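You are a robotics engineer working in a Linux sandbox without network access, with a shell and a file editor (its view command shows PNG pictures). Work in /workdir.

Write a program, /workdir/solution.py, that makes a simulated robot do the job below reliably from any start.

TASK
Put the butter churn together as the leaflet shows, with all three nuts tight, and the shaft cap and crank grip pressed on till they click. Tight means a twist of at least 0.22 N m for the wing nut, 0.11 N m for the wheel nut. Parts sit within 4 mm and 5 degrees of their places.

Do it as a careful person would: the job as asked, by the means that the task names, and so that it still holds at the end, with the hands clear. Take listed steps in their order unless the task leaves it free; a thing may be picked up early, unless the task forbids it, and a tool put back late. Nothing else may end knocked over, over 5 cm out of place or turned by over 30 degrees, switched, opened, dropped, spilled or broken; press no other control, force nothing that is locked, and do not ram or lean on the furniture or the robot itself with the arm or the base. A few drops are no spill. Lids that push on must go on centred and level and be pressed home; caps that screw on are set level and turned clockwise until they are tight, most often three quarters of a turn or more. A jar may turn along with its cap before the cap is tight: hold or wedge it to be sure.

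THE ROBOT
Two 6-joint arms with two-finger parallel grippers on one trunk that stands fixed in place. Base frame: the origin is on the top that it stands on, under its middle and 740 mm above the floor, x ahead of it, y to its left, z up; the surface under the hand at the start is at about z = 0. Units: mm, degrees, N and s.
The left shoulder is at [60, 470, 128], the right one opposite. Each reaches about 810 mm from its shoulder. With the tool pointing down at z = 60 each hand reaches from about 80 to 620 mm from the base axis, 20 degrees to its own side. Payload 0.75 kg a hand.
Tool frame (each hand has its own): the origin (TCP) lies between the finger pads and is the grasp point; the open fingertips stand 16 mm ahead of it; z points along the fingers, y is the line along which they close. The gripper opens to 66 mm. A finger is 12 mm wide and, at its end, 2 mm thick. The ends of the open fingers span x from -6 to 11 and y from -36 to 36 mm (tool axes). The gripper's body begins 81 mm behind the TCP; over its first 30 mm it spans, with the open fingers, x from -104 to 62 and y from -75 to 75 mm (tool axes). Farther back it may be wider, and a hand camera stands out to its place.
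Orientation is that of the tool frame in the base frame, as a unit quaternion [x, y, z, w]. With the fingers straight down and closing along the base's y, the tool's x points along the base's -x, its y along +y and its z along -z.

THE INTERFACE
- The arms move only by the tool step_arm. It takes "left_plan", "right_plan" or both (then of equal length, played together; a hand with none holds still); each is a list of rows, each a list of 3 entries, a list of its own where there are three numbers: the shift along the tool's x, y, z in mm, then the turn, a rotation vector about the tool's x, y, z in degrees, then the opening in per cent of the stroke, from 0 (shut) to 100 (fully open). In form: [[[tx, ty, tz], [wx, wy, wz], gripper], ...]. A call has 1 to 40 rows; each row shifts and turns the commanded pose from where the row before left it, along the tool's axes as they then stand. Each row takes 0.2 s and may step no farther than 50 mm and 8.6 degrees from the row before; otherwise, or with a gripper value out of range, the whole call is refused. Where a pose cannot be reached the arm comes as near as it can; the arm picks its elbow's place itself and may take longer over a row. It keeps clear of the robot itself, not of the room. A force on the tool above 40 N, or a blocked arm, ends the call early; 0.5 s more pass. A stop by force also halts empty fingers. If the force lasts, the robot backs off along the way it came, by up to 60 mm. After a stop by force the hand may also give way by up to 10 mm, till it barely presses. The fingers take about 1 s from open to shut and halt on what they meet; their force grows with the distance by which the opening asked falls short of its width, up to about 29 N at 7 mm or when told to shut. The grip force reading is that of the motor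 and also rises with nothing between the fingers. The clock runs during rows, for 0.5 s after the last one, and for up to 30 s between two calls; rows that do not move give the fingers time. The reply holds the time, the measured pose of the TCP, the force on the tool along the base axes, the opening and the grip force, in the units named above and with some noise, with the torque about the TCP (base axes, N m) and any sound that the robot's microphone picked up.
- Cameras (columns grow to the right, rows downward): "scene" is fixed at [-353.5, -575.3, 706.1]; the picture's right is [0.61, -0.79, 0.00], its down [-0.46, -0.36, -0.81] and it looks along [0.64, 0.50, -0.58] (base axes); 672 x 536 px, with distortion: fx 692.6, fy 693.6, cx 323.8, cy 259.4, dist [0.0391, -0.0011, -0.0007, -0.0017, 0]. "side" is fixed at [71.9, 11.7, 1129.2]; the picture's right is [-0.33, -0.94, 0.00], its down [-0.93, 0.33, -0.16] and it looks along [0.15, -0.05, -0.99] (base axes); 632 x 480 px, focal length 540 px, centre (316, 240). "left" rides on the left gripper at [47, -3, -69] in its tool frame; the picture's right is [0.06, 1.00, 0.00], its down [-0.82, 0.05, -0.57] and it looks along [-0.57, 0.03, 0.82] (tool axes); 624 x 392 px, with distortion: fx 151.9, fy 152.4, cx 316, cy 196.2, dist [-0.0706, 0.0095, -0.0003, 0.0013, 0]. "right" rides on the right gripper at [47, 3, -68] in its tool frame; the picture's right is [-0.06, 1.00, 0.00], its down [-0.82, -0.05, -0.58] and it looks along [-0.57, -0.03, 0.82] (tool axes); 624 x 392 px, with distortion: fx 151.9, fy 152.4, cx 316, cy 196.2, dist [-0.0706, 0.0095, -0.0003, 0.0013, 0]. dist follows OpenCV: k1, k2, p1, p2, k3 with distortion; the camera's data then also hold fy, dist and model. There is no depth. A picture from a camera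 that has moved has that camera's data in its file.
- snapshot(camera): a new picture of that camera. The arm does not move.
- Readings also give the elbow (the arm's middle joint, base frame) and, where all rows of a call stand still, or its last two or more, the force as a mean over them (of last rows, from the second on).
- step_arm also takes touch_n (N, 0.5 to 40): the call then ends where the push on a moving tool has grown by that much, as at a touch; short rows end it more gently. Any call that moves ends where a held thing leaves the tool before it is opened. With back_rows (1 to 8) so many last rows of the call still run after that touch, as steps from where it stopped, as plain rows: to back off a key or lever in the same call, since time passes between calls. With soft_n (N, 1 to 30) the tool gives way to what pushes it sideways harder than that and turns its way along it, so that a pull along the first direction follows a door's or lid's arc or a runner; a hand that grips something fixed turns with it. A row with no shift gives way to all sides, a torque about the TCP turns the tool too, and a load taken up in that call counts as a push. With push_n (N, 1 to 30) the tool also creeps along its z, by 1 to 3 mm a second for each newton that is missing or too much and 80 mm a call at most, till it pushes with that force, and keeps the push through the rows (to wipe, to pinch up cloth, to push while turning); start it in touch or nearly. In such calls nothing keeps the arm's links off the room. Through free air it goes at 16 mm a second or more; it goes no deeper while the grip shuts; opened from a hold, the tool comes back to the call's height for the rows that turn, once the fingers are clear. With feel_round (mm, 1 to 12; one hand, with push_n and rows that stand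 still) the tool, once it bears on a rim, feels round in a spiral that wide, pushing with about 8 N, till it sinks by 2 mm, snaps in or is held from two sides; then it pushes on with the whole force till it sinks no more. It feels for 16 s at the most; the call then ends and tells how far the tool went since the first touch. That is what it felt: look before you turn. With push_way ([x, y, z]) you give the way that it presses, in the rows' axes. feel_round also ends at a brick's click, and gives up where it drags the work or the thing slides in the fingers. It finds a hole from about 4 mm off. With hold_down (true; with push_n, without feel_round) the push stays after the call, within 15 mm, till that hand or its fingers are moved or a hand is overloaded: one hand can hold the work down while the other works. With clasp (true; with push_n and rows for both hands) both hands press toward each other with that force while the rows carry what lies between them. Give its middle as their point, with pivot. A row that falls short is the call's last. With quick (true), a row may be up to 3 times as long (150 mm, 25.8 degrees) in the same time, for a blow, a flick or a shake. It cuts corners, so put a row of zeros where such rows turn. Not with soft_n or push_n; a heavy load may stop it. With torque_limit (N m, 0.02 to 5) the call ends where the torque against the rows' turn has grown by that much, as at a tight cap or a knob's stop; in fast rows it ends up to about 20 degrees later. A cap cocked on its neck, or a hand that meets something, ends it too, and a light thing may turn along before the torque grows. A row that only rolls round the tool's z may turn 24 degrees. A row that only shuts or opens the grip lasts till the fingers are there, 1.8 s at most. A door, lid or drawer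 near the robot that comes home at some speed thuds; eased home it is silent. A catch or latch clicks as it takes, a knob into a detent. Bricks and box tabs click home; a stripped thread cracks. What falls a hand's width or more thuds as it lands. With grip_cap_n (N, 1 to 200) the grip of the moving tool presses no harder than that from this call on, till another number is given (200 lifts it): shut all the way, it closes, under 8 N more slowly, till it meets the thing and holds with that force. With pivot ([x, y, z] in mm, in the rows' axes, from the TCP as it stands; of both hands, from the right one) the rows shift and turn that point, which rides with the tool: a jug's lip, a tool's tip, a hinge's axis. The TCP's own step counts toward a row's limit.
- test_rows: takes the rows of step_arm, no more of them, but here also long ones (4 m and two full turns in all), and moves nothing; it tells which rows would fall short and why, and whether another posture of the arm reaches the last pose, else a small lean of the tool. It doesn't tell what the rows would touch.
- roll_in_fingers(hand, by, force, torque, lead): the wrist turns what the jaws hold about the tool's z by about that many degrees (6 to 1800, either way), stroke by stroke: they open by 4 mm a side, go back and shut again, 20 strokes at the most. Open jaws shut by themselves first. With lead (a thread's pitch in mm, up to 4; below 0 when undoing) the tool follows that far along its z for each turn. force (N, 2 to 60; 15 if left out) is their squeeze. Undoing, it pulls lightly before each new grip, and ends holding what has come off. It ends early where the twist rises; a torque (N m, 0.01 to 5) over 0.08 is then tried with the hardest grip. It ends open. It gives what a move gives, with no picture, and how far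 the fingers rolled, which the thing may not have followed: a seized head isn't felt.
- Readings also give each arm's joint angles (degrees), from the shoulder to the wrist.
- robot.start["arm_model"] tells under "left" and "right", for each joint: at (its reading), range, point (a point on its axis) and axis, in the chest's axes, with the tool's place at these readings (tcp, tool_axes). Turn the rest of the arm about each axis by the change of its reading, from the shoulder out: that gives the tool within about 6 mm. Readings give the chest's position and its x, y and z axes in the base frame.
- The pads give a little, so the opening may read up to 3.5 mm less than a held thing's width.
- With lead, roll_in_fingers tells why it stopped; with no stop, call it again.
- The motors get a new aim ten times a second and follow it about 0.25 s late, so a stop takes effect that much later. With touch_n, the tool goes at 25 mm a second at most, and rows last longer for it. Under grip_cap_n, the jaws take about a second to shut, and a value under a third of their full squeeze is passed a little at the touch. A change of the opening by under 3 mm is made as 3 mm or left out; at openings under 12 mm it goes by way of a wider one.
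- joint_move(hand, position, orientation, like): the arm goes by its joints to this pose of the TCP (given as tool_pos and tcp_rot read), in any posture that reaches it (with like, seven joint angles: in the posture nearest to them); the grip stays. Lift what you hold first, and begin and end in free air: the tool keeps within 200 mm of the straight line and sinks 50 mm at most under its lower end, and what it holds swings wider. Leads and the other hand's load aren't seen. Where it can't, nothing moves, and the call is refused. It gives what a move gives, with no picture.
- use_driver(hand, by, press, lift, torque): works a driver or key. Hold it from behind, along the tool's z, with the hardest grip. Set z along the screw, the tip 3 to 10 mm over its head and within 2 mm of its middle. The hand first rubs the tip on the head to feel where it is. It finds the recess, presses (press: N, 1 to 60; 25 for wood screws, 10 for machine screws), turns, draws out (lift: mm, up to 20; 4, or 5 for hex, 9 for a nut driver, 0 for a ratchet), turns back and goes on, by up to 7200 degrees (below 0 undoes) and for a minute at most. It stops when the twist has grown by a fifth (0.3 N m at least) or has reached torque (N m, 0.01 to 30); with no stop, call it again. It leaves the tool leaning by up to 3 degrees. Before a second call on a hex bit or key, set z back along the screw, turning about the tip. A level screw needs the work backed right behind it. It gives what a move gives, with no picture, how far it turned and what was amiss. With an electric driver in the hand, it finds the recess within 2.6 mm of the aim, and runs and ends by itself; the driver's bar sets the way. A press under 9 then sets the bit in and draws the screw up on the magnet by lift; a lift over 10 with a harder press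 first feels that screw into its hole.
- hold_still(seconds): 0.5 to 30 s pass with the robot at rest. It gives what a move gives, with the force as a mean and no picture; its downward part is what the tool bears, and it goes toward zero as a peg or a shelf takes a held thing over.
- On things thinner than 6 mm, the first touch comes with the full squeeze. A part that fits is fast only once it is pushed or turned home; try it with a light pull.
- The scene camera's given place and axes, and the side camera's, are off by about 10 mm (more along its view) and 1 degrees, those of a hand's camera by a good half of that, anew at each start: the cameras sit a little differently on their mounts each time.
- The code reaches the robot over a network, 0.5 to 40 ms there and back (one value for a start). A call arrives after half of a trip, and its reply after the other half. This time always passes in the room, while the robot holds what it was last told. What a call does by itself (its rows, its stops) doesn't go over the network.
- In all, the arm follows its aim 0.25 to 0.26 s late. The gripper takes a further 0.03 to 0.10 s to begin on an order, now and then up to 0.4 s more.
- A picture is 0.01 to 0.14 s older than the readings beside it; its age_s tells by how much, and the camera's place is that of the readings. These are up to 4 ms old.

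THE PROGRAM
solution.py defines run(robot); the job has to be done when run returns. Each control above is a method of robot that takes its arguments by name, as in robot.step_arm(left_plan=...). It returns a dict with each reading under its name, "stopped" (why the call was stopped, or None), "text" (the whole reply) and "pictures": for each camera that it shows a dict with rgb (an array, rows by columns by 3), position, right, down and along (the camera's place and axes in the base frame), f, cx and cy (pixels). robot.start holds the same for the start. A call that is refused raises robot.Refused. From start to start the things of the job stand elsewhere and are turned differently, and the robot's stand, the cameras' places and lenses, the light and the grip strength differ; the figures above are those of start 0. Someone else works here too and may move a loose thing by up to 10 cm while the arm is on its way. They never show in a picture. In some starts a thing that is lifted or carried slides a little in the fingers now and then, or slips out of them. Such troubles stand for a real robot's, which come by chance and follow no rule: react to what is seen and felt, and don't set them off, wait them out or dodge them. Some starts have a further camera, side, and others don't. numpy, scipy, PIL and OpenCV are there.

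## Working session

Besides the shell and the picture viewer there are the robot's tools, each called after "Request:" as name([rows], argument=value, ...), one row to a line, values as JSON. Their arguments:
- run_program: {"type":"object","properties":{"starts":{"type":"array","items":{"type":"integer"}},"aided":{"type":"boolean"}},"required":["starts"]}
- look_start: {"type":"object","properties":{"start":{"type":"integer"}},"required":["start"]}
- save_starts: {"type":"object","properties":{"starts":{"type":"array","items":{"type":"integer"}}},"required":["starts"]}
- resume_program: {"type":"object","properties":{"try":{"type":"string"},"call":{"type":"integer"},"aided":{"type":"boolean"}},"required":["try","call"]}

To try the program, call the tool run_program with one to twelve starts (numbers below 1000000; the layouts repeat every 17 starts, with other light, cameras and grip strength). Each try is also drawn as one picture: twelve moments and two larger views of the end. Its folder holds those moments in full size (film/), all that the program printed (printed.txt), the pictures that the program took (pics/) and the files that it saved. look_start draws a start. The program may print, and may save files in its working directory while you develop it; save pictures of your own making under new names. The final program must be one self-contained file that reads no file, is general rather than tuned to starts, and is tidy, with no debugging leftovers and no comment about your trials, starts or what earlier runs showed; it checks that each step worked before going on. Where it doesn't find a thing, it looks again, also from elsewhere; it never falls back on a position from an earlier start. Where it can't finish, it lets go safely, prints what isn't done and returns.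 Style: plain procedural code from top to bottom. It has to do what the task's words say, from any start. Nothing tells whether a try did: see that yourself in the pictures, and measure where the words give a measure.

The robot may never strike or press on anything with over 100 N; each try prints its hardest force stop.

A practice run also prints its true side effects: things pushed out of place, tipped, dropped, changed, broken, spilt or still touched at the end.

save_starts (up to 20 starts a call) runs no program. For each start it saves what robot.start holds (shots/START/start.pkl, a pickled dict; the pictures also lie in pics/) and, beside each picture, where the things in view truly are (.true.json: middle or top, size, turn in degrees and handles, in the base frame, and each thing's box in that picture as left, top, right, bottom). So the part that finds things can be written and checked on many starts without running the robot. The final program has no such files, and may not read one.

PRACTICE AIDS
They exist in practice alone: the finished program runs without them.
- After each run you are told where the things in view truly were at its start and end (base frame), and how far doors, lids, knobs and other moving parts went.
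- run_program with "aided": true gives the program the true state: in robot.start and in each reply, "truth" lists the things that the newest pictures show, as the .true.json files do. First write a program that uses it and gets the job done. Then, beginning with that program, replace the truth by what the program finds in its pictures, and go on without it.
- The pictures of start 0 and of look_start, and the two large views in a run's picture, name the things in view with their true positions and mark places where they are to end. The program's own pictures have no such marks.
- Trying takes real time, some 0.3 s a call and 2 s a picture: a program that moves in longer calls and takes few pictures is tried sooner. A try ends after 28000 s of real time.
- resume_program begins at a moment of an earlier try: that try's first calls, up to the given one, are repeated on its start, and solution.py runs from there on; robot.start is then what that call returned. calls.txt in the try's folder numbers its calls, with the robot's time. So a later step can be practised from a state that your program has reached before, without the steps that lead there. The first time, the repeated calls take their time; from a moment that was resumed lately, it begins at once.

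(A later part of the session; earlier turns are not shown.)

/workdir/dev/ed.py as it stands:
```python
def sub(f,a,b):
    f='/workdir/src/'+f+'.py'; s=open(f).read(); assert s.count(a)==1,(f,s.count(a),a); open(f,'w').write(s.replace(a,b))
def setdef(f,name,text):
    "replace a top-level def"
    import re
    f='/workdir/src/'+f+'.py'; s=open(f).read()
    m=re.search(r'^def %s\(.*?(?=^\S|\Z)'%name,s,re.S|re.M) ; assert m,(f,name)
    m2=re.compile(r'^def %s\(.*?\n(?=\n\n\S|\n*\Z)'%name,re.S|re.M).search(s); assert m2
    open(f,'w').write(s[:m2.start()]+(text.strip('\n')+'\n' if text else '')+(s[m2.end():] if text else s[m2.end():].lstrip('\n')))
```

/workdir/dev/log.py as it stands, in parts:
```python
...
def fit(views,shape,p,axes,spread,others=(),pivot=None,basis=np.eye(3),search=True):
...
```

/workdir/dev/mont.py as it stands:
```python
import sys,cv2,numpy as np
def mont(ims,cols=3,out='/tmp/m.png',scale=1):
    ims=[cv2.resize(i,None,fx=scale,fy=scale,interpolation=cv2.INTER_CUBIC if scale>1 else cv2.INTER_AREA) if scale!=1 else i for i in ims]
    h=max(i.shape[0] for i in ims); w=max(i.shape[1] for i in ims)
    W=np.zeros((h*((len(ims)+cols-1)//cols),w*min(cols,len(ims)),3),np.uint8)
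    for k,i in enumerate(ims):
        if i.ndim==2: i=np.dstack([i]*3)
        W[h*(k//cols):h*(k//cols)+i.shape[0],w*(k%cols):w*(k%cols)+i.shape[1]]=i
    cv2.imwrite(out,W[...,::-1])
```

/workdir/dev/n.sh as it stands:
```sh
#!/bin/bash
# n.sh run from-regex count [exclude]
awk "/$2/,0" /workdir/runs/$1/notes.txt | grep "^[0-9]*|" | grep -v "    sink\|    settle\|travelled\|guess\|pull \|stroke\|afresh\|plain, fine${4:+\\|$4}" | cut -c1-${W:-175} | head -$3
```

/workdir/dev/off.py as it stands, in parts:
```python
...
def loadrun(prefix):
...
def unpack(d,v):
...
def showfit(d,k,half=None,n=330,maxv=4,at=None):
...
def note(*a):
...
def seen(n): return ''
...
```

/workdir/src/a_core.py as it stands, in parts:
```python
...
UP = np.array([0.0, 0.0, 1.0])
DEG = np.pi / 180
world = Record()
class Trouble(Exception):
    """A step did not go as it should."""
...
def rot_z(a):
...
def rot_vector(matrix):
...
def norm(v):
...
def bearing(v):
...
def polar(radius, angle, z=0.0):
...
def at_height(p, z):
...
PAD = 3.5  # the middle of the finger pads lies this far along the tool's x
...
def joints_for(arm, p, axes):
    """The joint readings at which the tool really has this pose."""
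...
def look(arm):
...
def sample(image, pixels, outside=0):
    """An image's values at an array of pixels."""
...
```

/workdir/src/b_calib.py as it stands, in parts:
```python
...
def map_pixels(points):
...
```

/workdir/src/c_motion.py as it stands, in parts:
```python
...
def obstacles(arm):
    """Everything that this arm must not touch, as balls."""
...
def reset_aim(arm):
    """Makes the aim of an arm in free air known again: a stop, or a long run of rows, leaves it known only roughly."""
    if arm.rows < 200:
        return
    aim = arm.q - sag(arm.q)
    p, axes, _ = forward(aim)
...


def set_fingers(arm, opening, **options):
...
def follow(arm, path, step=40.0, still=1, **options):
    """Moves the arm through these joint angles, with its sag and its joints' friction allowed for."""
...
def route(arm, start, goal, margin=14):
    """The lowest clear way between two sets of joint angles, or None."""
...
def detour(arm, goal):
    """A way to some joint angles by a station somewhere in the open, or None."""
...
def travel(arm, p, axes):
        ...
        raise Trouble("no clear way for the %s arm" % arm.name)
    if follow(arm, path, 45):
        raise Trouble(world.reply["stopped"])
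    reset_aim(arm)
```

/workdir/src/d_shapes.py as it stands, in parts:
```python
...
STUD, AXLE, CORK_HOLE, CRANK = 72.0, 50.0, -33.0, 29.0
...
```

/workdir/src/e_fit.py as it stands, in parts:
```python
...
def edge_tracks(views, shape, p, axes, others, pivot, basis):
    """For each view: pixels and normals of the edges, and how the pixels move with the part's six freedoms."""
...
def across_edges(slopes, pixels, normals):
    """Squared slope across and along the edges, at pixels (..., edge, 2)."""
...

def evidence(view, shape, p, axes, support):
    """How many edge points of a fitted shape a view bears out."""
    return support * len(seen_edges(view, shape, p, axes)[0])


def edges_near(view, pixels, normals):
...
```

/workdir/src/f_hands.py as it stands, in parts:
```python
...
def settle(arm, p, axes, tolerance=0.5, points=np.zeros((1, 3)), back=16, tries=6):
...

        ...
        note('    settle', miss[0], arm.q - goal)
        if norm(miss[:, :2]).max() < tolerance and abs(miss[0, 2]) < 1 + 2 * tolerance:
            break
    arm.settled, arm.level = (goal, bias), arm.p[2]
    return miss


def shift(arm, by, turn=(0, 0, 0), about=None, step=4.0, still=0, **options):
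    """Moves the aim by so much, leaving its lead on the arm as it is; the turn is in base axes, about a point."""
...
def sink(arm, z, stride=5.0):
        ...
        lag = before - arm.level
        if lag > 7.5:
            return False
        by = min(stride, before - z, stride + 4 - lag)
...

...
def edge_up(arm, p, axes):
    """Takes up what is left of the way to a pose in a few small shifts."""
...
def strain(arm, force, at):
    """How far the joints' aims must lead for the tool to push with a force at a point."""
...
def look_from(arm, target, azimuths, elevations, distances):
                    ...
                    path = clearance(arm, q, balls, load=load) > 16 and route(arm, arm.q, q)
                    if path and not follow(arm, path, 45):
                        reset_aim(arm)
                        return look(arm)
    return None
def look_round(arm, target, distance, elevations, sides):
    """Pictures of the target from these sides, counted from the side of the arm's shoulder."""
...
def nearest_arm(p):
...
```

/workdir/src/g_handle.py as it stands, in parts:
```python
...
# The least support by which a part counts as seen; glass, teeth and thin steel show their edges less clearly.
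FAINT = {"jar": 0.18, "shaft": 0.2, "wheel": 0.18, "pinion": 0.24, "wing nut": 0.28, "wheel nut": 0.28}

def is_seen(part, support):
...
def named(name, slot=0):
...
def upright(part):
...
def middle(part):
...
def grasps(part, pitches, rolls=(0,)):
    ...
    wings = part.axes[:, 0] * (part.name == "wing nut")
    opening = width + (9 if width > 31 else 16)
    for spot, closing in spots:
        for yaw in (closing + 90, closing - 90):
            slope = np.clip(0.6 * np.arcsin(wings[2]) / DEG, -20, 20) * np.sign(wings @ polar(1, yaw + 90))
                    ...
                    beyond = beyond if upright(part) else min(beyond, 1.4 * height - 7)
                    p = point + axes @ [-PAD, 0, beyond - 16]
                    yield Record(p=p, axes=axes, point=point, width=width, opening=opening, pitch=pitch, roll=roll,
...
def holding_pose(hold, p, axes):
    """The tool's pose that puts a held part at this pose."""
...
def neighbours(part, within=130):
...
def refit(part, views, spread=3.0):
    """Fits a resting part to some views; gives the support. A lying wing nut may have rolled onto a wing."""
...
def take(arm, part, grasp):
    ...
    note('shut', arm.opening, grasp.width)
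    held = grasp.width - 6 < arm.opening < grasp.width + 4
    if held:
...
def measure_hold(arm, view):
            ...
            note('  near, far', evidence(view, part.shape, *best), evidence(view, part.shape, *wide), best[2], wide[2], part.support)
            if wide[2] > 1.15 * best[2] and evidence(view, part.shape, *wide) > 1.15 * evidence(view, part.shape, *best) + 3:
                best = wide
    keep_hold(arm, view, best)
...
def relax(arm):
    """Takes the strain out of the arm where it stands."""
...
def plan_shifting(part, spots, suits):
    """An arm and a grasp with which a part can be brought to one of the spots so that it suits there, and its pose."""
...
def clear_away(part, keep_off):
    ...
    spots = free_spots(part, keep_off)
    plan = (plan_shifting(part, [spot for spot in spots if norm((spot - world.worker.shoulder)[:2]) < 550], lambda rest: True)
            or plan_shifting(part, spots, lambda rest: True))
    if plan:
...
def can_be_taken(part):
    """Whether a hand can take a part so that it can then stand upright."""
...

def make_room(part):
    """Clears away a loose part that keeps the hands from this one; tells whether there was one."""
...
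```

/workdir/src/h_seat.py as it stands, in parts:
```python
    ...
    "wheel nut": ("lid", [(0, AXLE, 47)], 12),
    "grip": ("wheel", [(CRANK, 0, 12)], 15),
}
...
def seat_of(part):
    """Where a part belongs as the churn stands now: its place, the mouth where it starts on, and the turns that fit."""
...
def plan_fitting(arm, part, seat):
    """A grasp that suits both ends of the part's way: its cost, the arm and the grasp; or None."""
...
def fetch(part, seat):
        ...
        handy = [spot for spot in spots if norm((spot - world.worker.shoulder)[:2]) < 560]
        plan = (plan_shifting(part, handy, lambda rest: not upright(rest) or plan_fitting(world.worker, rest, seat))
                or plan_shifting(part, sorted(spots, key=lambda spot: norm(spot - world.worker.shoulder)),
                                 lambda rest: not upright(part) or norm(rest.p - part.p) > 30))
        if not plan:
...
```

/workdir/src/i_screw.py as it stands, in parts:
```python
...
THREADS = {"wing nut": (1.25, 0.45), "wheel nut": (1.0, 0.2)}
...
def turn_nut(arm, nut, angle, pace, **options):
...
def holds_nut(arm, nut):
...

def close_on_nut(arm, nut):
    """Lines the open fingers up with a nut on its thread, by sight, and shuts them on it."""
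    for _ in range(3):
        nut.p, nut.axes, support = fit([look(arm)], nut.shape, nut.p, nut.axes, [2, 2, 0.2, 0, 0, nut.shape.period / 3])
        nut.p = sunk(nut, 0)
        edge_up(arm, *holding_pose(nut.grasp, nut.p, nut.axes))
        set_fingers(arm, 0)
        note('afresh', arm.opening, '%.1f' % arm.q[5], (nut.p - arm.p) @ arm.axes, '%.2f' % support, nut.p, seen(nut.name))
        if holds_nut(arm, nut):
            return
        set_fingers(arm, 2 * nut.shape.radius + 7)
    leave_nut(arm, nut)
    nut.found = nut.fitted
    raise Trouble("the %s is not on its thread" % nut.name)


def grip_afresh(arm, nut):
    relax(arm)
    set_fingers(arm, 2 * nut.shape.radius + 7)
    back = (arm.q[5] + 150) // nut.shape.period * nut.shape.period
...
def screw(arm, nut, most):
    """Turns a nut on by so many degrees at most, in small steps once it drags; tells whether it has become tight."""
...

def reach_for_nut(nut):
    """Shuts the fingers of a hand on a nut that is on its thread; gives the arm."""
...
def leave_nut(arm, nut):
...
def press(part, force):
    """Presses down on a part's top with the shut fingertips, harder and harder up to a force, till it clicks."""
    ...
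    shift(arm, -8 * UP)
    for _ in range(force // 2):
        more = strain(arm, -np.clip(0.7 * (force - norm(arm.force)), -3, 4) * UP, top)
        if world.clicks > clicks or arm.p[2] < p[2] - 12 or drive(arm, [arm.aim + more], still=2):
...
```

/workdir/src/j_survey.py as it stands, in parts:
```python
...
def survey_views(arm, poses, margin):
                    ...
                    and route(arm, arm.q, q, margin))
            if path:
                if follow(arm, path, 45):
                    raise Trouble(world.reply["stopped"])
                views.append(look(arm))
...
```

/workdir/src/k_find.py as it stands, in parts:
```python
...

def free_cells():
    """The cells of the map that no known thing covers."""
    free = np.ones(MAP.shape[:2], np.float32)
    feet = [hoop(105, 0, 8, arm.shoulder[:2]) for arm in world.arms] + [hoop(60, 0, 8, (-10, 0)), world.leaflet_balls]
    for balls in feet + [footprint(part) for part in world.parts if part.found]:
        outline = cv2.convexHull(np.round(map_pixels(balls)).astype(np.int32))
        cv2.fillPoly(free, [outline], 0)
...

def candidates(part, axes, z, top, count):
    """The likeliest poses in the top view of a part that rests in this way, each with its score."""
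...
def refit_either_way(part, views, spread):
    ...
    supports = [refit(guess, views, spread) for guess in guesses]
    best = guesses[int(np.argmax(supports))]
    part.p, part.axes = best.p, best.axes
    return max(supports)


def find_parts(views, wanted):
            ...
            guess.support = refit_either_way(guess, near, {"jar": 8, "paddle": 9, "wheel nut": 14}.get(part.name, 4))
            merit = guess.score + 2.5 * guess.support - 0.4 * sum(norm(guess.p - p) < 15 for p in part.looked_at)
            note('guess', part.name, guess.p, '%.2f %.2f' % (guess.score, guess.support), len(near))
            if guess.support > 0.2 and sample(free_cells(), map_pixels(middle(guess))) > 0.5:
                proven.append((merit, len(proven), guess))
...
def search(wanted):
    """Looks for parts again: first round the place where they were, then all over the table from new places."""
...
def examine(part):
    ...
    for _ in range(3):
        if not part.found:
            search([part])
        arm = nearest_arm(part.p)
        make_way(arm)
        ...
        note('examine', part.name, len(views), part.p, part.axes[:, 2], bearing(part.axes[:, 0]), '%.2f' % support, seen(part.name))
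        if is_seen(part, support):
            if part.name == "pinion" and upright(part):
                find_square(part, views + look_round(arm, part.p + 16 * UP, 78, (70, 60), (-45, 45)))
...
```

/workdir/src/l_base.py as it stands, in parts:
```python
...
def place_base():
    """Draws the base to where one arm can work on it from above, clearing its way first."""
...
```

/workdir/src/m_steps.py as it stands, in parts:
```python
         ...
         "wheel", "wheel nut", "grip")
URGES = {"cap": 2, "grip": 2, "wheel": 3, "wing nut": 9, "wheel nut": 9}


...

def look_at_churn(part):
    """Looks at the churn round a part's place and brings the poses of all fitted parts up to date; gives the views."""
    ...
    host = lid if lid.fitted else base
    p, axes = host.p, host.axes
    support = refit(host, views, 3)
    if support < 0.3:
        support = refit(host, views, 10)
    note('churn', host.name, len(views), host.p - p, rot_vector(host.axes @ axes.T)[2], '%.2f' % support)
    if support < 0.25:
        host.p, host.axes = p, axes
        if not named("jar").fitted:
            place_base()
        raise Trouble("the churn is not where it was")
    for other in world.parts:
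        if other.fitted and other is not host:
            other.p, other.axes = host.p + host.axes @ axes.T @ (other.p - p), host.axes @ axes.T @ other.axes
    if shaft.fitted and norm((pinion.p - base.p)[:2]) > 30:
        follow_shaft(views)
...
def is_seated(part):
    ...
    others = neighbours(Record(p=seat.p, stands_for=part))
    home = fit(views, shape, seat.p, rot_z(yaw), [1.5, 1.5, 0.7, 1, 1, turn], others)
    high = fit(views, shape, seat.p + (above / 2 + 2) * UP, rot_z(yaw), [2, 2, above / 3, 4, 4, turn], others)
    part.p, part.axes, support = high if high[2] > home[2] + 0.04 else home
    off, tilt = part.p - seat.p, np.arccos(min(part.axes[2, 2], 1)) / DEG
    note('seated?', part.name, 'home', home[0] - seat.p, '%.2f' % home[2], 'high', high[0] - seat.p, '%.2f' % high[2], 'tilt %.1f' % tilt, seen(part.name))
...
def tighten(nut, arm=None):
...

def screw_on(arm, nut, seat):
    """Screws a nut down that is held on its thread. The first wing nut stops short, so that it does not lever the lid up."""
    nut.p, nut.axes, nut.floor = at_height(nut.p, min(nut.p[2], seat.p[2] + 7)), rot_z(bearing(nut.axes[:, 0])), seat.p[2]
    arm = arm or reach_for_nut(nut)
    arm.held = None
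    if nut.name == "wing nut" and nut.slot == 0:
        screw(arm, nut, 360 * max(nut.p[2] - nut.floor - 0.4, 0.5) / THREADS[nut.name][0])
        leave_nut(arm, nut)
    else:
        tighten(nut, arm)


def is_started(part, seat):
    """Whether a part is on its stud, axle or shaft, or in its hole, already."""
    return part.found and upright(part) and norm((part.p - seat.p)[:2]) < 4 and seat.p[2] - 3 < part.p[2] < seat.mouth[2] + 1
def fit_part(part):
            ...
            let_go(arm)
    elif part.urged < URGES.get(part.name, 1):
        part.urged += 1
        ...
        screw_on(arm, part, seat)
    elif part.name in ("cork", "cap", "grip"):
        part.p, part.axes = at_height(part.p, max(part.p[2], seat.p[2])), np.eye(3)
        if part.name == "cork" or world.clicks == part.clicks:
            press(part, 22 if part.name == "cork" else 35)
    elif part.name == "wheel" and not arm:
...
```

```bash
cd /workdir; awk '/SLIP/{n++} n>=1' runs/046_start52/notes.txt | grep "^[0-9]*|" | grep "SLIP\|examine\|shift\|hover\|TROUBLE\|grasp\|closely" | cut -c1-150 | sed 's/; at(503.*//' | head -36; grep -h "SLIP" runs/04[3-6]*/notes.txt | cut -c1-80 | awk '{print $3,$4,$5,$6,$7,$8,$9}' | column -c 200
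```

```text
1661|373 SLIP wing nut 0.0 [212.55 -51.6   43.77] base [334.89  85.56   0.  ] <at(211,-59) z-4.0 y-168.0 t90
1661|373 TROUBLE the wing nut has slipped out of the fingers
1688|384 closely [0.22 0.11 0.42 0.09 0.22 0.16 0.19 0.09 0.24 0.36] 0.42
1688|384 examine wing nut 2 [325.83 246.85   7.84] [ 0.08 -1.   -0.01] 4.69 0.42 <at(217,-57) z0.0 y-161.0 t0
1688|384 TROUBLE the wing nut cannot be taken
1699|389 closely [0.39 0.18 0.39 0.27 0.46 0.47 0.33 0.27 0.15 0.4 ] 0.47
1699|389 examine wing nut 2 [316.86 221.46   7.81] [ 0.71  0.71 -0.  ] 134.9 0.47 <at(217,-57) z0.0 y-161.0 t0
1699|389 shift wing nut left 0 -7 [316.86 221.46   7.81] -> [180.   180.     7.81] [-0.09 -1.   -0.  ]
1702|390 hover wing nut left 0 0.24
1702|390 TROUBLE the wing nut is not where it was
1712|395 closely [0.47 0.18 0.37 0.28 0.33 0.38 0.32 0.3  0.27 0.33] 0.47
1712|395 examine wing nut 2 [320.46 219.51   7.75] [0.39 0.92 0.01] 157.03 0.47 <at(217,-57) z0.0 y-161.0 t0
1712|395 shift wing nut left 0 -7 [320.46 219.51   7.75] -> [180.   180.     7.75] [-0.05 -1.    0.01]
1715|396 hover wing nut left 0 0.29
1728|397 at grasp [ 1.59 -0.81 -0.69] 0.28
1730|397 TROUBLE the fingers do not get round the wing nut
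1742|402 closely [0.38 0.14 0.35 0.31 0.37 0.3  0.34 0.25 0.29 0.25] 0.38
1742|402 examine wing nut 2 [313.51 214.73   7.8 ] [ 0.62  0.78 -0.  ] 141.6 0.38 <at(217,-57) z0.0 y-161.0 t0
1742|402 shift wing nut left -39 -7 [313.51 214.73   7.8 ] -> [300.   460.     0.67] [-0.06 -0.06  1.  ]
1745|403 hover wing nut left -39 0.26
1745|403 TROUBLE the wing nut is not where it was
1756|408 closely [0.35 0.07 0.51 0.25 0.44 0.31 0.35 0.31 0.41 0.27] 0.51
1756|408 examine wing nut 2 [323.04 240.18   7.81] [-0.03 -1.   -0.  ] -1.89 0.51 <at(217,-57) z0.0 y-161.0 t0
1756|408 shift wing nut left -30 0 [323.04 240.18   7.81] -> [320.   380.     7.81] [-0.98  0.21 -0.  ]
1760|409 hover wing nut left -30 0.12
1760|409 TROUBLE the wing nut is not where it was
1771|414 closely [0.38 0.15 0.39 0.31 0.43 0.41 0.33 0.21 0.32 0.3 ] 0.43
1771|414 examine wing nut 2 [307.33 229.14   7.8 ] [ 1.    0.01 -0.  ] 90.66 0.43 <at(217,-57) z0.0 y-161.0 t0
1771|414 shift wing nut left -30 0 [307.33 229.14   7.8 ] -> [180.  180.    7.8] [ 0.16  0.99 -0.  ]
1774|415 hover wing nut left -30 0.27
1774|415 TROUBLE the wing nut is not where it wasbash: column: command not found
```

```bash
cd /workdir; grep -h "^168[0-9]|" runs/046_start52/notes.txt | cut -c1-90; grep -h "^88|38\|\[('base" runs/046_start52/notes.txt | sed 's/array//g; s/, True//g; s/  */ /g' | cut -c1-700; python3 - <<'E'
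exec(open('/workdir/dev/off.py').read())
d=loadrun('046_start52')
ks=[k for k,e in enumerate(d['fits']) if e['call']==1688 and e['out'][2]>0.41]
ims=showfit(d,ks[0],half=60,n=330)
ks=[k for k,e in enumerate(d['fits']) if e['call']==1756 and e['out'][2]>0.5]
ims+=showfit(d,ks[0],half=60,n=330)
mont(ims,4)
E
grep -h "SLIP" runs/04[3-6]*/notes.txt | cut -c1-80 | awk '{printf "%s %s %s %s %s %s; ", $3,$4,$5,$6,$7,$8}'
```

```text
1683|382 guess wing nut [222.14 -53.14   0.  ] 0.30 0.39 5
1683|382 guess wing nut [220.54 -47.71  12.7 ] 0.30 0.24 5
1683|382 guess wing nut [227.83 -68.34   7.8 ] 0.27 0.26 5
1683|382 guess wing nut [330.76 255.39   0.  ] 0.23 0.21 1
1683|382 guess wing nut [342.35 250.97  12.7 ] 0.20 0.45 1
1683|382 guess wing nut [326.62 254.51   7.9 ] 0.15 0.29 1
1688|384 closely [0.22 0.11 0.42 0.09 0.22 0.16 0.19 0.09 0.24 0.36] 0.42
1688|384 examine wing nut 2 [325.83 246.85   7.84] [ 0.08 -1.   -0.01] 4.69 0.42 <at(217,-
1688|384 TROUBLE the wing nut cannot be taken
88|38 calibrated 30 0.98
88|38 leaflet 363 156 1 503.41 110.88
88|38 guess base [324.4 88.54 0. ] 0.73 0.61 6
88|38 guess lid [ 218.37 -177.69 0. ] 0.80 0.72 6
88|38 guess seal [326.61 484.95 0. ] 0.60 0.92 4
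88|38 guess wheel [ 398.45 -254.8 0. ] 0.51 0.59 2
88|38 guess jar [168.47 28.18 0. ] 0.67 0.39 6
88|38 guess jar [186.07 67.48 0. ] 0.22 0.03 6
88|38 guess jar [121.24 67.84 0. ] 0.09 0.01 6
88|38 guess paddle [413.56 356.68 0. ] 0.78 0.59 5
88|38 guess paddle [120.76 185.01 0. ] 0.68 0.63 6
88|38 guess holder [399.71 236.23 0. ] 0.23 0.48 3
88|38 guess holder [329.46 235.45 0. ] 0.12 0.22 3
88|38 guess grip [399.63 -42.83 7.5 ] 0.83 0.73 5
88|38 guess cork [319.63 233.49 0. ] 0.25 0.68 4
88|38 guess pinion [456.57 66.88 0. ] 0.65 0.58 6
88|38 guess wing nut [ 404.76 -117.35 7.8 ] 0.77 0.45 6
88|38 guess wing nut [ 521.43 -351.18 7.83] 0.70 0.50 6
88|38 guess spacer [ 331.33 -400.31 0. ] 0.92 0.64 4
88|38 guess cap [438.58 128.21 0. ] 0.93 0.57 6
88|38 guess wheel nut [ 496.21 -246.15 0. ] 0.59 0.43 4
88|38 guess wheel nut [806.98 85.84 0. ] 0.59 0.17 3
88|38 guess wheel nut [506.07 -79.14 0. ] 0.57 0.24 3
88|38 guess wheel nut [549.3 316.84 0. ] 0.55 0.12 6
88|38 guess wheel nut [ 69.32 358.59 0. ] 0.54 0.09 6
88|38 guess wheel nut [ 496.55 -246.86 0. ] 0.53 0.41 3
88|38 guess wheel nut [566.08 351.19 0. ] 0.53 0.07 6
88|38 guess wheel nut [561.54 582.81 0. ] 0.50 0.06 3
88|38 [('base', ([324.4 , 88.54, 0. ])), ('lid', ([ 218.37, -177.69, 0. ])), ('seal', ([326.61, 484.95, 0. ])), ('wheel', ([ 398.45, -254.8 , 0. ])), ('jar', ([168.47, 28.18, 0. ])), ('paddle', ([413.56, 356.68, 0. ])), ('paddle', ([120.76, 185.01, 0. ])), ('holder', ([399.71, 236.23, 0. ])), ('grip', ([399.63, -42.83, 7.5 ])), ('cork', ([319.63, 233.49, 0. ])), ('pinion', ([456.57, 66.88, 0. ])), ('wing nut', ([ 404.76, -117.35, 7.8 ])), ('wing nut', ([ 521.43, -351.18, 7.83])), ('spacer', ([ 331.33, -400.31, 0. ])), ('cap', ([438.58, 128.21, 0. ])), ('wheel nut', ([ 496.21, -246.15, 0. ])), ('shaft',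 ([399.71, 236.23, 4. ]))]
88|38 [cp s1 call 88 clock 159 real 234]
88|38 ===== 1 placing the base clock 159 cpu 31
seal 2.1 [389. 279.83 45.39] base; seal 2.7 [363.72 146.96 147.72] base; seal 2.9 [146.67 236.34 47.04] base; seal 2.1 [291.17 89.46 158.16] base; wheel 0.0 [ 386.75 -514.47 54.95]; wheel 0.0 [238.11 -55.4 116.22] base; paddle 0.0 [252.15 58.45 160.29] base; lid 0.0 [ 276.19 -196.97 146.48]; wing nut 0.0 [436.07 257.27 31.81]; shaft 0.0 [450.42 179.82 186.41] base; wing nut 0.0 [ 535.76 -245.84; wing nut 0.0 [212.55 -51.6 43.77]; wing nut 0.0 [ 355.18 -206.3; wing nut 0.0 [344.03 -78.39 74.04]; grip 0.0 [420.05 205.62 245.88] base; 
```

View /tmp/m.png

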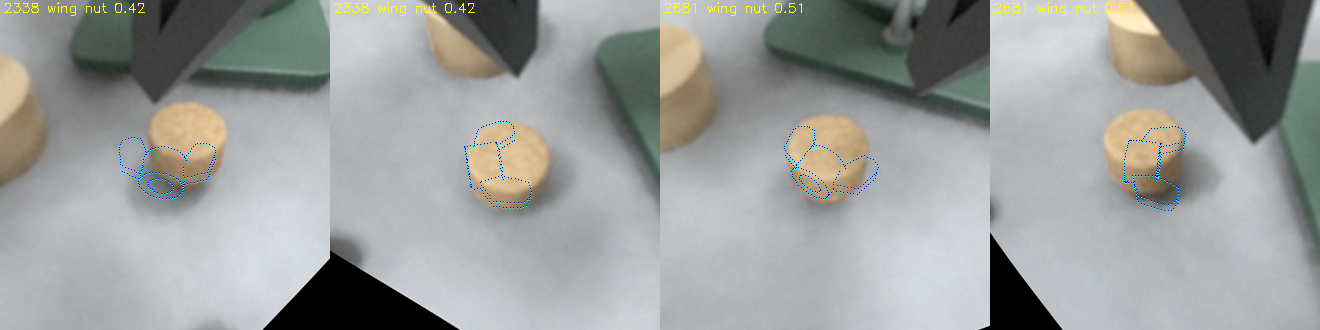

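```bash
cd /workdir; python3 - <<'E'
exec(open('/workdir/dev/off.py').read())
ims=[]
for r in ('046_start44','046_start57'):
    d=loadrun(r)
    ks=[k for k,e in enumerate(d['fits']) if e['name']=='wheel nut' and len(e['views'])==1 and e['pivot'] is not None and e['spread'][2]>0 and (r!='046_start44' or 1330<e['call']<1345)]
    for k in ks[:8]:
        e=d['fits'][k]; v=unpack(d,e['views'][0]); print(k,e['call'],e['spread'],(e['out'][0]-v.p)@v.axes,round(e['out'][2],2))
    for k in (ks[0],ks[1],ks[-3],ks[-1]) if r=='046_start44' else ks[:4]: ims+=showfit(d,k,half=22,n=330)
mont(ims,4)
E
grep -h " shut " runs/046*/notes.txt | awk '{k=$4; v=$3; if(v>0.5){ if(!(k in lo)||v<lo[k])lo[k]=v; if(v>hi[k])hi[k]=v; n[k]++}} END{for(k in lo)printf "%s: %s-%s (%d); ",k,lo[k],hi[k],n[k]}'; for d in runs/046*; do awk '/===== 16/,/===== 17/' $d/notes.txt | grep "hold wheel nut" | cut -d' ' -f5- | sed 's/  */ /g' | tr '\n' ';' | cut -c1-250; echo; done
```

```text
808 1336 [0.7 1.  0.3 0.7 0.3 3. ] [ 3.24  0.23 24.74] 0.58
809 1338 [1.5 1.5 1.  1.  2.  3. ] [ 3.05  0.22 24.89] 0.41
810 1338 [3.   1.5  3.58 3.   6.   6.  ] [-5.47  1.7  22.09] 0.48
811 1338 [3.   1.5  3.58 3.   6.   6.  ] [ 1.2   0.49 26.3 ] 0.51
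812 1338 [3.   1.5  3.58 3.   6.   6.  ] [ 2.84  0.37 26.35] 0.43
813 1338 [3.   1.5  3.58 3.   6.   6.  ] [ 5.99  0.62 24.58] 0.37
814 1338 [3.   1.5  3.58 3.   6.   6.  ] [ 8.3   0.29 22.32] 0.34
815 1338 [ 3.    1.5   3.58  3.   22.    6.  ] [ 1.2   0.49 26.3 ] 0.51
696 1269 [0.7 1.  0.3 0.7 0.3 3. ] [ 1.28  1.37 24.61] 0.57
697 1274 [1.5 1.5 1.  1.  2.  3. ] [ 1.66  1.82 25.46] 0.64
706 1300 [0.7 1.  0.3 0.7 0.3 3. ] [ 2.9 -0.1 21.6] 0.57
707 1307 [1.5 1.5 1.  1.  2.  3. ] [ 2.85 -0.5  21.84] 0.49
708 1322 [2.  2.  0.2 0.  0.  6. ] [-1.3   0.28 18.71] 0.52
709 1322 [2.  2.  0.2 0.  0.  6. ] [-1.35  0.22 18.74] 0.55
710 1322 [2.  2.  0.2 0.  0.  6. ] [-1.24  0.49 18.74] 0.48
712 1331 [2.  2.  0.2 0.  0.  6. ] [-0.89 -1.46 21.75] 0.54
26: 24.1-24.4 (11); 36: 9.3-35.0 (66); 19: 16.8-17.9 (14); 7: 6.4-6.7 (13); 22.6: 22.0-22.2 (18); 15.6: 14.8-15.0 (20); 20.6: 14.8-19.6 (80); 22: 19.2-20.1 (13); 30.5: 29.6-30.9 (23); 26.5: 26.8-27.0 (11); 24: 20.8-22.6 (16); 11.6: 9.5-11.1 (12); 16: 14.4-15.0 (14); 3: 3.0-4.2 (16); [0.09 0.52 0.05] [-0.1 -0. -0.28] 0.39;[0.24 0.62 0.18] [ 0.08 1.87 -0.52] 0.64;[0.32 0.23 0.05] [0.07 0.02 0.32] 0.58;[-2.04 0.26 1.56] [ 1.42 -3.37 0.81] 0.51;[-1.13 0.49 -0.24] [-0.19 -0.24 0.33] 0.56;

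[-0.63 -0.33 -0.02] [ 0.04 -0.03 -0.9 ] 0.35;[-0.77 0.03 0.1 ] [-0. 1.33 -0.66] 0.66;[-0.1 0.55 0.03] [-0.07 0.01 0.14] 0.51;[-0.09 0.56 -0.34] [-0.19 0.56 0.06] 0.52;


[-0.06 0.6 0.02] [-0.1 -0.02 -0.16] 0.53;[ 0.37 -0.08 0.14] [-0.08 2.96 0.22] 0.68;[0.2 0.08 0.05] [-0.09 0.01 -0.22] 0.53;

[ 0. -0.11 0.04] [0.02 0.04 0.26] 0.53;[-0.19 0.37 0.03] [-0.04 0.01 -0.23] 0.51;[-0.57 0.14 0.5 ] [-0.14 1.98 -0.43] 0.54;

[0.09 0.1 0.05] [-0.08 0.01 0.1 ] 0.47;[-0.9 1.33 -0.09] [0.17 0. 0.13] 0.5;



[1.01 0.59 0.04] [-0.01 -0.03 0.26] 0.36;[ 0.76 -0.18 0.63] [0.22 1.39 0.66] 0.42;[-0.16 -0.94 0.14] [-0.08 0.67 0.37] 0.64;[-0.73 0.7 -0.04] [-0.04 0.03 -0.1 ] 0.43;

[0.8 1.54 0.11] [0.03 0.01 0.78] 0.53;[ 0.92 -0.37 0.31] [ 0.33 0.86 -0.04] 0.62;[0.11 0.29 0.04] [ 0.09 -0.01 -0.26] 0.38;[-0.21 -0.19 0.15] [-0.02 0.36 0.8 ] 0.52;

[-0.66 1.37 -0.06] [-0.02 -0.03 0.36] 0.57;[0.38 0.45 0.84] [ 0.11 1.03 -0.03] 0.64;[-0.24 -0.1 0.02] [-0.03 -0. 0.36] 0.57;[-0.04 -0.4 0.24] [-0.22 0.48 0.5 ] 0.49;

[-0.08 1.56 -0.02] [-0.03 -0.01 0.01] 0.58;[0.62 0.12 0.26] [-0.04 0.58 -0.55] 0.67;[-0.1 0.5 0.01] [-0.12 0. 0.12] 0.54;[ 0.18 0.06 -0.23] [-0.26 1.23 0.42] 0.59;
```

View /tmp/m.png

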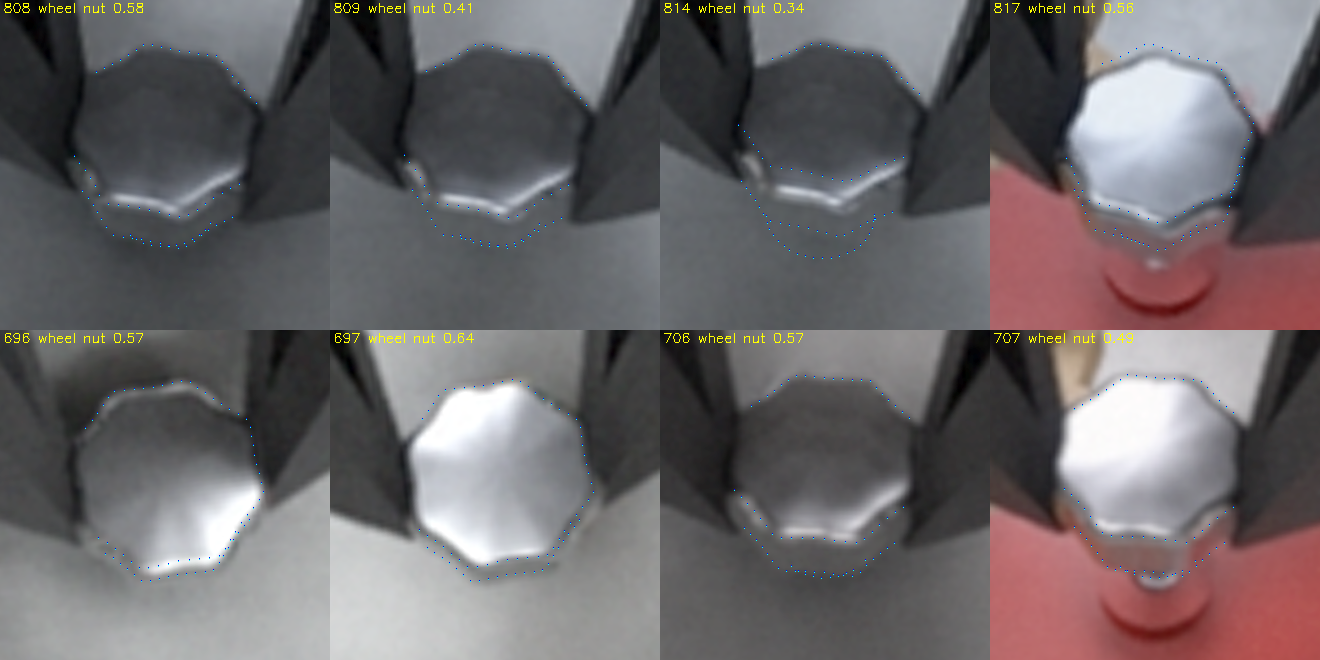

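```bash
cd /workdir; grep -h "    settle" runs/046_start4[4589]/notes.txt runs/046_start5[678]/notes.txt | python3 -c "
import sys,re,numpy as np
A=np.array([[float(x) for x in ' '.join(re.findall(r'\[([^\]]*)\]',l)).split()] for l in sys.stdin])
print(len(A),np.percentile(abs(A[:,3:]).max(1),[50,90,99,99.9,100]),np.percentile(np.linalg.norm(A[:,:3],axis=1),[50,90,99,99.9,100]))"
cat > /tmp/e1.py <<'E'
exec(open('/workdir/dev/ed.py').read())
# --- motion
setdef('c_motion','travel','''
def go(arm, path):
    """Follows a way through free air; tells whether the arm got to its end."""
    stopped = follow(arm, path, 45)
    astray = abs(arm.q - path[-1]).max() > 4
    if astray:
        note('ASTRAY', arm.q - path[-1], path[-1], world.reply["text"][:300].replace("\\n", " "))
        arm.rows = np.inf
    reset_aim(arm)
    return not (stopped or astray)


def travel(arm, p, axes):
    """Goes to a pose round the obstacles."""
    goal = joints_for(arm, p, axes)
    for _ in range(2):
        path = route(arm, arm.q, goal) or route(arm, arm.q, goal, margin=7) or detour(arm, goal)
        if path is None:
            break
        if go(arm, path):
            return
    raise Trouble("no clear way for the %s arm" % arm.name)
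''')
sub('c_motion','''a stop, or a long run of rows, leaves it known only roughly."""''','''a stop, a row that falls short, or a long run of rows puts it off."""''')
sub('f_hands','''                    if path and not follow(arm, path, 45):
                        reset_aim(arm)
                        return look(arm)''','''                    if path:
                        go(arm, path)
                        return look(arm)''')
sub('f_hands','''        if norm(miss[:, :2]).max() < tolerance and abs(miss[0, 2]) < 1 + 2 * tolerance:
            break
''','''        if norm(miss[:, :2]).max() < tolerance and abs(miss[0, 2]) < 1 + 2 * tolerance:
            break
        if norm(miss[0]) > 20:
            arm.rows = np.inf
            reset_aim(arm)
            raise Trouble("the %s arm does not get to where it is sent" % arm.name)
''')
sub('f_hands','''        if lag > 7.5:
''','''        if lag > 7.5 or lag > 2.5 and arm.force[2] > 15:
''')
sub('j_survey','''                if follow(arm, path, 45):
                    raise Trouble(world.reply["stopped"])
                views.append(look(arm))''','''                go(arm, path)
                views.append(look(arm))''')
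# --- fits
sub('e_fit','''



def evidence(''','''

def crispness(views, part):
    """The mean strength of the pictures' edges along those of a fitted part."""
    tracks = edge_tracks(views, part.shape, part.p, part.axes, (), part.p, np.eye(3))
    return np.sqrt(np.concatenate([across_edges(*track[:3])[0] for track in tracks] + [[0]])).mean()


def evidence(''')
sub('k_find','''    best = guesses[int(np.argmax(supports))]
    part.p, part.axes = best.p, best.axes
    return max(supports)
''','''    best = int(np.argmax([support * crispness(views, guess) ** 0.5 for guess, support in zip(guesses, supports)]))
    part.p, part.axes = guesses[best].p, guesses[best].axes
    return supports[best]
''')
sub('k_find','''            merit = guess.score + 2.5 * guess.support - 0.4 * sum(norm(guess.p - p) < 15 for p in part.looked_at)
''','''            merit = (guess.score + (2.5 if len(near) > 1 else 1.7) * guess.support - 0.4 * sum(norm(guess.p - p) < 25 for p in part.looked_at)
                     - part.p.any() * np.clip(norm((guess.p - part.p)[:2]) / 250 - 0.4, 0, 0.8))
''')
sub('k_find','''            if guess.support > 0.2 and sample(free_cells(), map_pixels(middle(guess))) > 0.5:''','''            if guess.support > 0.2 and lies_free(guess):''')
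sub('k_find','''def free_cells():
    """The cells of the map that no known thing covers."""''','''def free_cells(but=None):
    """The cells of the map that no known thing covers."""''')
sub('k_find','''for part in world.parts if part.found]:
        outline''','''for part in world.parts if part.found and part is not but]:
        outline''')
sub('k_find','''def candidates(''','''def lies_free(part):
    return sample(free_cells(part), map_pixels(middle(part))) > 0.5


def candidates(''')
sub('k_find','''        if not part.found:
            search([part])
        arm = nearest_arm(part.p)''','''        searched = not part.found
        if searched:
            search([part])
        arm = nearest_arm(part.p)''')
sub('k_find','''        if is_seen(part, support):
            if part.name == "pinion"''','''        if is_seen(part, support) and (lies_free(part) or not searched):
            if part.name == "pinion"''')
# --- handling
sub('g_handle','''FAINT = {"jar": 0.18, "shaft": 0.2, "wheel": 0.18, "pinion": 0.24, "wing nut": 0.28, "wheel nut": 0.28}''','''FAINT = {"jar": 0.18, "shaft": 0.2, "wheel": 0.18, "pinion": 0.24, "wing nut": 0.28, "wheel nut": 0.28, "grip": 0.4}''')
sub('g_handle','''    opening = width + (9 if width > 31 else 16)
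''','''    opening = width + (9 if width > 31 else 16)
    pad = 1.0 if part.name == "wheel nut" and upright(part) else PAD  # it is turned about the wrist's own axis
''')
sub('g_handle','''p = point + axes @ [-PAD, 0, beyond - 16]''','''p = point + axes @ [-pad, 0, beyond - 16]''')
sub('g_handle','''held = grasp.width - 6 < arm.opening''','''held = grasp.width - 4.5 < arm.opening''')
sub('g_handle','''            if wide[2] > 1.15 * best[2] and evidence(view, part.shape, *wide) > 1.15 * evidence(view, part.shape, *best) + 3:
''','''            gain = 1.4 if norm(wide[0] - best[0]) < 3.5 and wide[1][:, 2] @ best[1][:, 2] > np.cos(6 * DEG) else 1.15
            if wide[2] > gain * best[2] and evidence(view, part.shape, *wide) > gain * evidence(view, part.shape, *best) + 3:
''')
sub('g_handle','''    plan = (plan_shifting(part, [spot for spot in spots if norm((spot - world.worker.shoulder)[:2]) < 550], lambda rest: True)
            or plan_shifting(part, spots, lambda rest: True))''','''    plan = (plan_shifting(part, [spot for spot in spots if norm((spot - world.worker.shoulder)[:2]) < 550], stands_or_can)
            or plan_shifting(part, spots, stands_or_can) or plan_shifting(part, spots, lambda rest: True))''')
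sub('g_handle','''def make_room(''','''def stands_or_can(part):
    return upright(part) or can_be_taken(part)


def make_room(''')
sub('h_seat','''        plan = (plan_shifting(part, handy, lambda rest: not upright(rest) or plan_fitting(world.worker, rest, seat))
                or plan_shifting(part, sorted(spots, key=lambda spot: norm(spot - world.worker.shoulder)),
                                 lambda rest: not upright(part) or norm(rest.p - part.p) > 30))''','''        spots = sorted(spots, key=lambda spot: norm(spot - world.worker.shoulder))
        plan = (plan_shifting(part, handy, lambda rest: plan_fitting(world.worker, rest, seat) if upright(rest) else can_be_taken(rest))
                or plan_shifting(part, spots, lambda rest: stands_or_can(rest) and (not upright(part) or norm(rest.p - part.p) > 30))
                or plan_shifting(part, world.dice.permutation(spots), lambda rest: norm(rest.p - part.p) > 60))''')
sub('h_seat','''"grip": ("wheel", [(CRANK, 0, 12)], 15)''','''"grip": ("wheel", [(CRANK, 0, 13)], 14)''')
# --- screwing
setdef('i_screw','close_on_nut','''
def close_on_nut(arm, nut):
    """Lines the open fingers up with a nut on its thread, by sight, and shuts them on it."""
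    for _ in range(3):
        p, axes, support = fit([look(arm)], nut.shape, nut.p, nut.axes, [2, 2, 0.2, 0, 0, nut.shape.period / 2])
        note('  off', (nut.p - arm.p) @ arm.axes - nut.grasp.in_hand, p - nut.p, rot_vector(axes @ nut.axes.T)[2])
        if is_seen(nut, support):
            past_stop = arm.q[5] - rot_vector(axes @ nut.axes.T)[2] < -160
            nut.p, nut.axes = at_height(p, max(p[2], nut.floor)), rot_z(-nut.shape.period * past_stop) @ axes
        edge_up(arm, *holding_pose(nut.grasp, nut.p, nut.axes))
        set_fingers(arm, 0)
        note('afresh', arm.opening, '%.1f' % arm.q[5], (nut.p - arm.p) @ arm.axes, '%.2f' % support, nut.p, seen(nut.name))
        if holds_nut(arm, nut):
            return
        set_fingers(arm, 2 * nut.shape.radius + 7)
    leave_nut(arm, nut)
    nut.found = nut.fitted
    raise Trouble("the %s is not on its thread" % nut.name)
''')
sub('i_screw','''    set_fingers(arm, 2 * nut.shape.radius + 7)
    back = (arm.q[5] + 150)''','''    set_fingers(arm, 2 * nut.shape.radius + 7)
    arm.rows = np.inf
    reset_aim(arm)
    back = (arm.q[5] + 150)''')
sub('i_screw','''def reach_for_nut(''','''def has_caught(arm, nut):
    """Gives a nut that is held on its thread its first turn, and tries it with a light pull."""
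    turn_nut(arm, nut, 150 - arm.q[5], 7, torque_limit=0.5 * THREADS[nut.name][1])
    relax(arm)
    z = arm.p[2]
    shift(arm, 9 * UP, still=1)
    note('pull test', arm.p[2] - z, arm.force)
    caught = arm.p[2] < z + 3.5
    shift(arm, -9 * UP, still=1)
    return caught


def reach_for_nut(''')
sub('i_screw','''    for _ in range(force // 2):
        more = strain(arm, -np.clip(0.7 * (force - norm(arm.force)), -3, 4) * UP, top)''','''    for _ in range(force // 2):
        more = strain(arm, -np.clip(0.7 * (force - norm(arm.force)), -3, 4) * UP, top)''')
# --- steps
sub('m_steps','''    p, axes = host.p, host.axes
    support = refit(host, views, 3)
    if support < 0.3:
        support = refit(host, views, 10)
    note('churn', host.name, len(views), host.p - p, rot_vector(host.axes @ axes.T)[2], '%.2f' % support)
    if support < 0.25:
        host.p, host.axes = p, axes
        if not named("jar").fitted:
            place_base()
        raise Trouble("the churn is not where it was")
    for other in world.parts:
        if other.fitted and other is not host:
            other.p, other.axes = host.p + host.axes @ axes.T @ (other.p - p), host.axes @ axes.T @ other.axes
''','''    support, p, axes = 0, host.p, host.axes
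    for spread in (3, 10):
        if support < 0.4:
            fitted = fit(views, host.shape, host.p, host.axes, [spread, spread, 0, 0, 0, 2 * spread], neighbours(host))
            p, axes, support = fitted if fitted[2] > support else (p, axes, support)
    note('churn', host.name, len(views), p - host.p, rot_vector(axes @ host.axes.T)[2], '%.2f' % support)
    if support < 0.3:
        find_churn(host)
        raise Trouble("the churn is not where it was")
    move_churn(host, p, axes)
''')
sub('m_steps','''def look_at_churn(''','''def move_churn(host, p, axes):
    """Takes all that is on the churn along to a new pose of its base or lid."""
    turn, pivot = axes @ host.axes.T, host.p
    for part in world.parts:
        if part.fitted or part.p[2] > 15 and norm((part.p - pivot)[:2]) < 100:
            part.p, part.axes = p + turn @ (part.p - pivot), turn @ part.axes


def find_churn(host):
    """Looks for the churn from high above, in many places and turns round those that it had."""
    if not named("jar").fitted:
        return place_base()
    views = look_round(world.worker, at_height(host.p, 130), 220, (72, 60), (-50, 50))
    starts = [host.p + polar(22 * ring, a) for ring in range(4) for a in np.linspace(0, 360, 6 * ring + 1)[:max(6 * ring, 1)]]
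    p, axes, support = max((fit(views, host.shape, start, rot_z(turn) @ host.axes, [8, 8, 0, 0, 0, 8])
                            for start in starts for turn in range(-44, 45, 22)), key=lambda fitted: fitted[2])
    note('find churn', p - host.p, rot_vector(axes @ host.axes.T)[2], support)
    if support > 0.25:
        move_churn(host, p, axes)


def look_at_churn(''')
sub('m_steps','''    home = fit(views, shape, seat.p, rot_z(yaw), [1.5, 1.5, 0.7, 1, 1, turn], others)
    high = fit(views, shape, seat.p + (above / 2 + 2) * UP, rot_z(yaw), [2, 2, above / 3, 4, 4, turn], others)
    part.p, part.axes, support = high if high[2] > home[2] + 0.04 else home
''','''    aside = 3.5 if part.name == "grip" else 1.5
    home = fit(views, shape, seat.p, rot_z(yaw), [aside, aside, 0.7, 1, 1, turn], others)
    high = fit(views, shape, seat.p + (above / 2 + 2) * UP, rot_z(yaw), [aside + 0.5, aside + 0.5, above / 3, 4, 4, turn], others)
    part.p, part.axes, support = high if high[2] > home[2] + 0.04 else home
    if part.name == "grip" and is_seen(part, support):  # pressing turns the wheel
        named("wheel").axes = rot_z(bearing(part.p - named("wheel").p))
        seat = seat_of(part)
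''')
setdef('m_steps','screw_on','''
def screw_on(arm, nut, seat):
    """Screws a nut down that is held on its thread. The first wing nut stops short, so that it does not lever the lid up."""
    nut.p, nut.axes, nut.floor = at_height(nut.p, min(nut.p[2], seat.p[2] + 7)), rot_z(bearing(nut.axes[:, 0])), seat.p[2]
    if arm and not has_caught(arm, nut) and world.setbacks < 4:
        raise Trouble("the %s has not caught its thread" % nut.name)
    arm = arm or reach_for_nut(nut)
    arm.held = None
    if nut.name == "wing nut" and nut.slot == 0:
        screw(arm, nut, 360 * max(nut.p[2] - nut.floor - 0.4, 0.5) / THREADS[nut.name][0])
        leave_nut(arm, nut)
    else:
        tighten(nut, arm)
''')
sub('m_steps','''    leave_nut(arm, nut)
    if not tight:''','''    leave_nut(arm, nut)
    lid, p = named("lid"), nut.p
    move_churn(lid, lid.p + at_height(p - seat_of(nut).p, 0), lid.axes)
    nut.p = p
    if not tight:''')
sub('m_steps','''    elif part.urged < URGES.get(part.name, 1):''','''    elif part.urged < URGES.get(part.name, 1) or part.name in ("cap", "grip") and world.clicks > part.clicks:''')
sub('m_steps','''        if part.name == "cork" or world.clicks == part.clicks:
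            press(part, 22 if part.name == "cork" else 35)''','''        press(part, PUSHES[part.name] if world.clicks == part.clicks else 24)''')
sub('m_steps','''    elif part.name in ("cork", "cap", "grip"):''','''    elif part.name in PUSHES:''')
sub('m_steps','''URGES = {"cap": 2, "grip": 2, "wheel": 3, "wing nut": 9, "wheel nut": 9}
''','''URGES = {"cap": 2, "grip": 4, "wheel": 3, "wing nut": 9, "wheel nut": 9}
PUSHES = {"cork": 22, "cap": 35, "grip": 42}
''')
E
python3 /tmp/e1.py; W=170 dev/n.sh 046_start51 "===== 7" 60 "closely\|churn base\|shaft \[\|twist\|in place\|hold" | head -30; grep -h -B3 "get round the lid" runs/046*/notes.txt | cut -c1-120
```

```text
1047 [0.33    0.66    1.1362  1.38724 1.58   ] [ 1.29568515  3.75352039  8.05618938 10.38126138 11.08664061]
455|127 ===== 7 the lid clock 780 cpu 62
460|129 examine lid 2 [ 396.   -253.84    0.  ] [0. 0. 1.] -103.85 0.73 <at(405,-249) z0.0 y-103.0 t0>
463|130 hover lid right 30 0.69
472|131 at grasp [0.45 0.17 0.04] 0.67
473|131 shut 20.8 24
483|134 gauge [-1.27 -1.33  0.  ] miss [-0.49 -0.07 -1.11] <rel(0,5) z180.0 y-72.0 t1>
486|134 entered [-0.92 -1.33 -5.63] [ 7.9 17.9  2.8]
498|135 gauge [0.56 0.39 0.  ] miss [-0.41 -0.13 -1.32 -0.16 -0.07 -1.51 -0.46 -0.19 -1.13] <rel(-1,5) z149.0 y-72.0 t1>
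510|135 entered [ 4.85 -1.09 -3.53] [ 7.6 14.9  3.3]
524|135 down [ 5.02 -1.35 18.35] [-2.7 -9.  -8.7]
535|138 seated? lid home [ 2.11 -0.98 -0.09] 0.17 high [ 3.15  2.05 16.51] 0.67 tilt 6.2 <rel(3,7) z131.0 y-72.0 t6>
535|138 TROUBLE the lid does not sit in its place
547|144 seated? lid home [2.08 0.26 0.17] 0.14 high [ 3.47  2.09 16.56] 0.65 tilt 6.4 <rel(3,7) z131.0 y-72.0 t6>
547|144 TROUBLE the lid does not sit in its place
558|149 examine lid 2 [316.03 110.9  141.56] [ 0.04 -0.1   0.99] -72.79 0.73 <rel(3,7) z131.0 y-72.0 t6>
561|150 hover lid left 0 0.75
570|151 at grasp [ 0.04 -0.26 -0.23] 0.73
571|151 shut 21.6 24
574|153   near, far 92.09 141.27 0.53 0.82 0.74
574|153 stayed? 21.62 141.27
574|153 TROUBLE the lid has to be put on anew
576|154 put back lid [ 80. 220.   0.]
584|155 set down [-0.72  1.13 -1.38] [ 1.   7.3 20.1]
588|156 rests [ 78.69 222.72   0.  ] 0.81 <at(77,219) z0.0 y-139.0 t0>
599|161 examine lid 2 [ 78.95 222.72   0.  ] [0. 0. 1.] -140.39 0.86 <at(77,219) z0.0 y-139.0 t0>
602|162 hover lid left 0 0.80
610|163 at grasp [ 0.37 -1.13 -0.13] 0.80
611|163 shut 21.6 24
614|165 stayed? 13.29 140.72
622|166 gauge [-0.99 -0.03  0.  ] miss [-0.09 -0.26 -0.79] <rel(2,10) z179.0 y-68.0 t1>
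583|136     sink 10 5.9 [179.39 -86.37  44.67] [ 2.5 -7.8  0.8]
584|136     sink 10 10.27 [179.84 -88.06  40.94] [ 0.5 -5.3  2. ]
586|137 at grasp [ 1.55 -0.48 -9.37] 0.74
588|137 TROUBLE the fingers do not get round the lid
--
421|106     sink 10 0.94 [ 298.5  -157.97   46.69] [ 1.8 -4.8  0.8]
422|106     sink 10 9.78 [ 299.65 -159.65   45.52] [0.6 0.2 3.3]
424|107 at grasp [-4.28 -0.46 -8.91] 0.76
426|107 TROUBLE the fingers do not get round the lid
```

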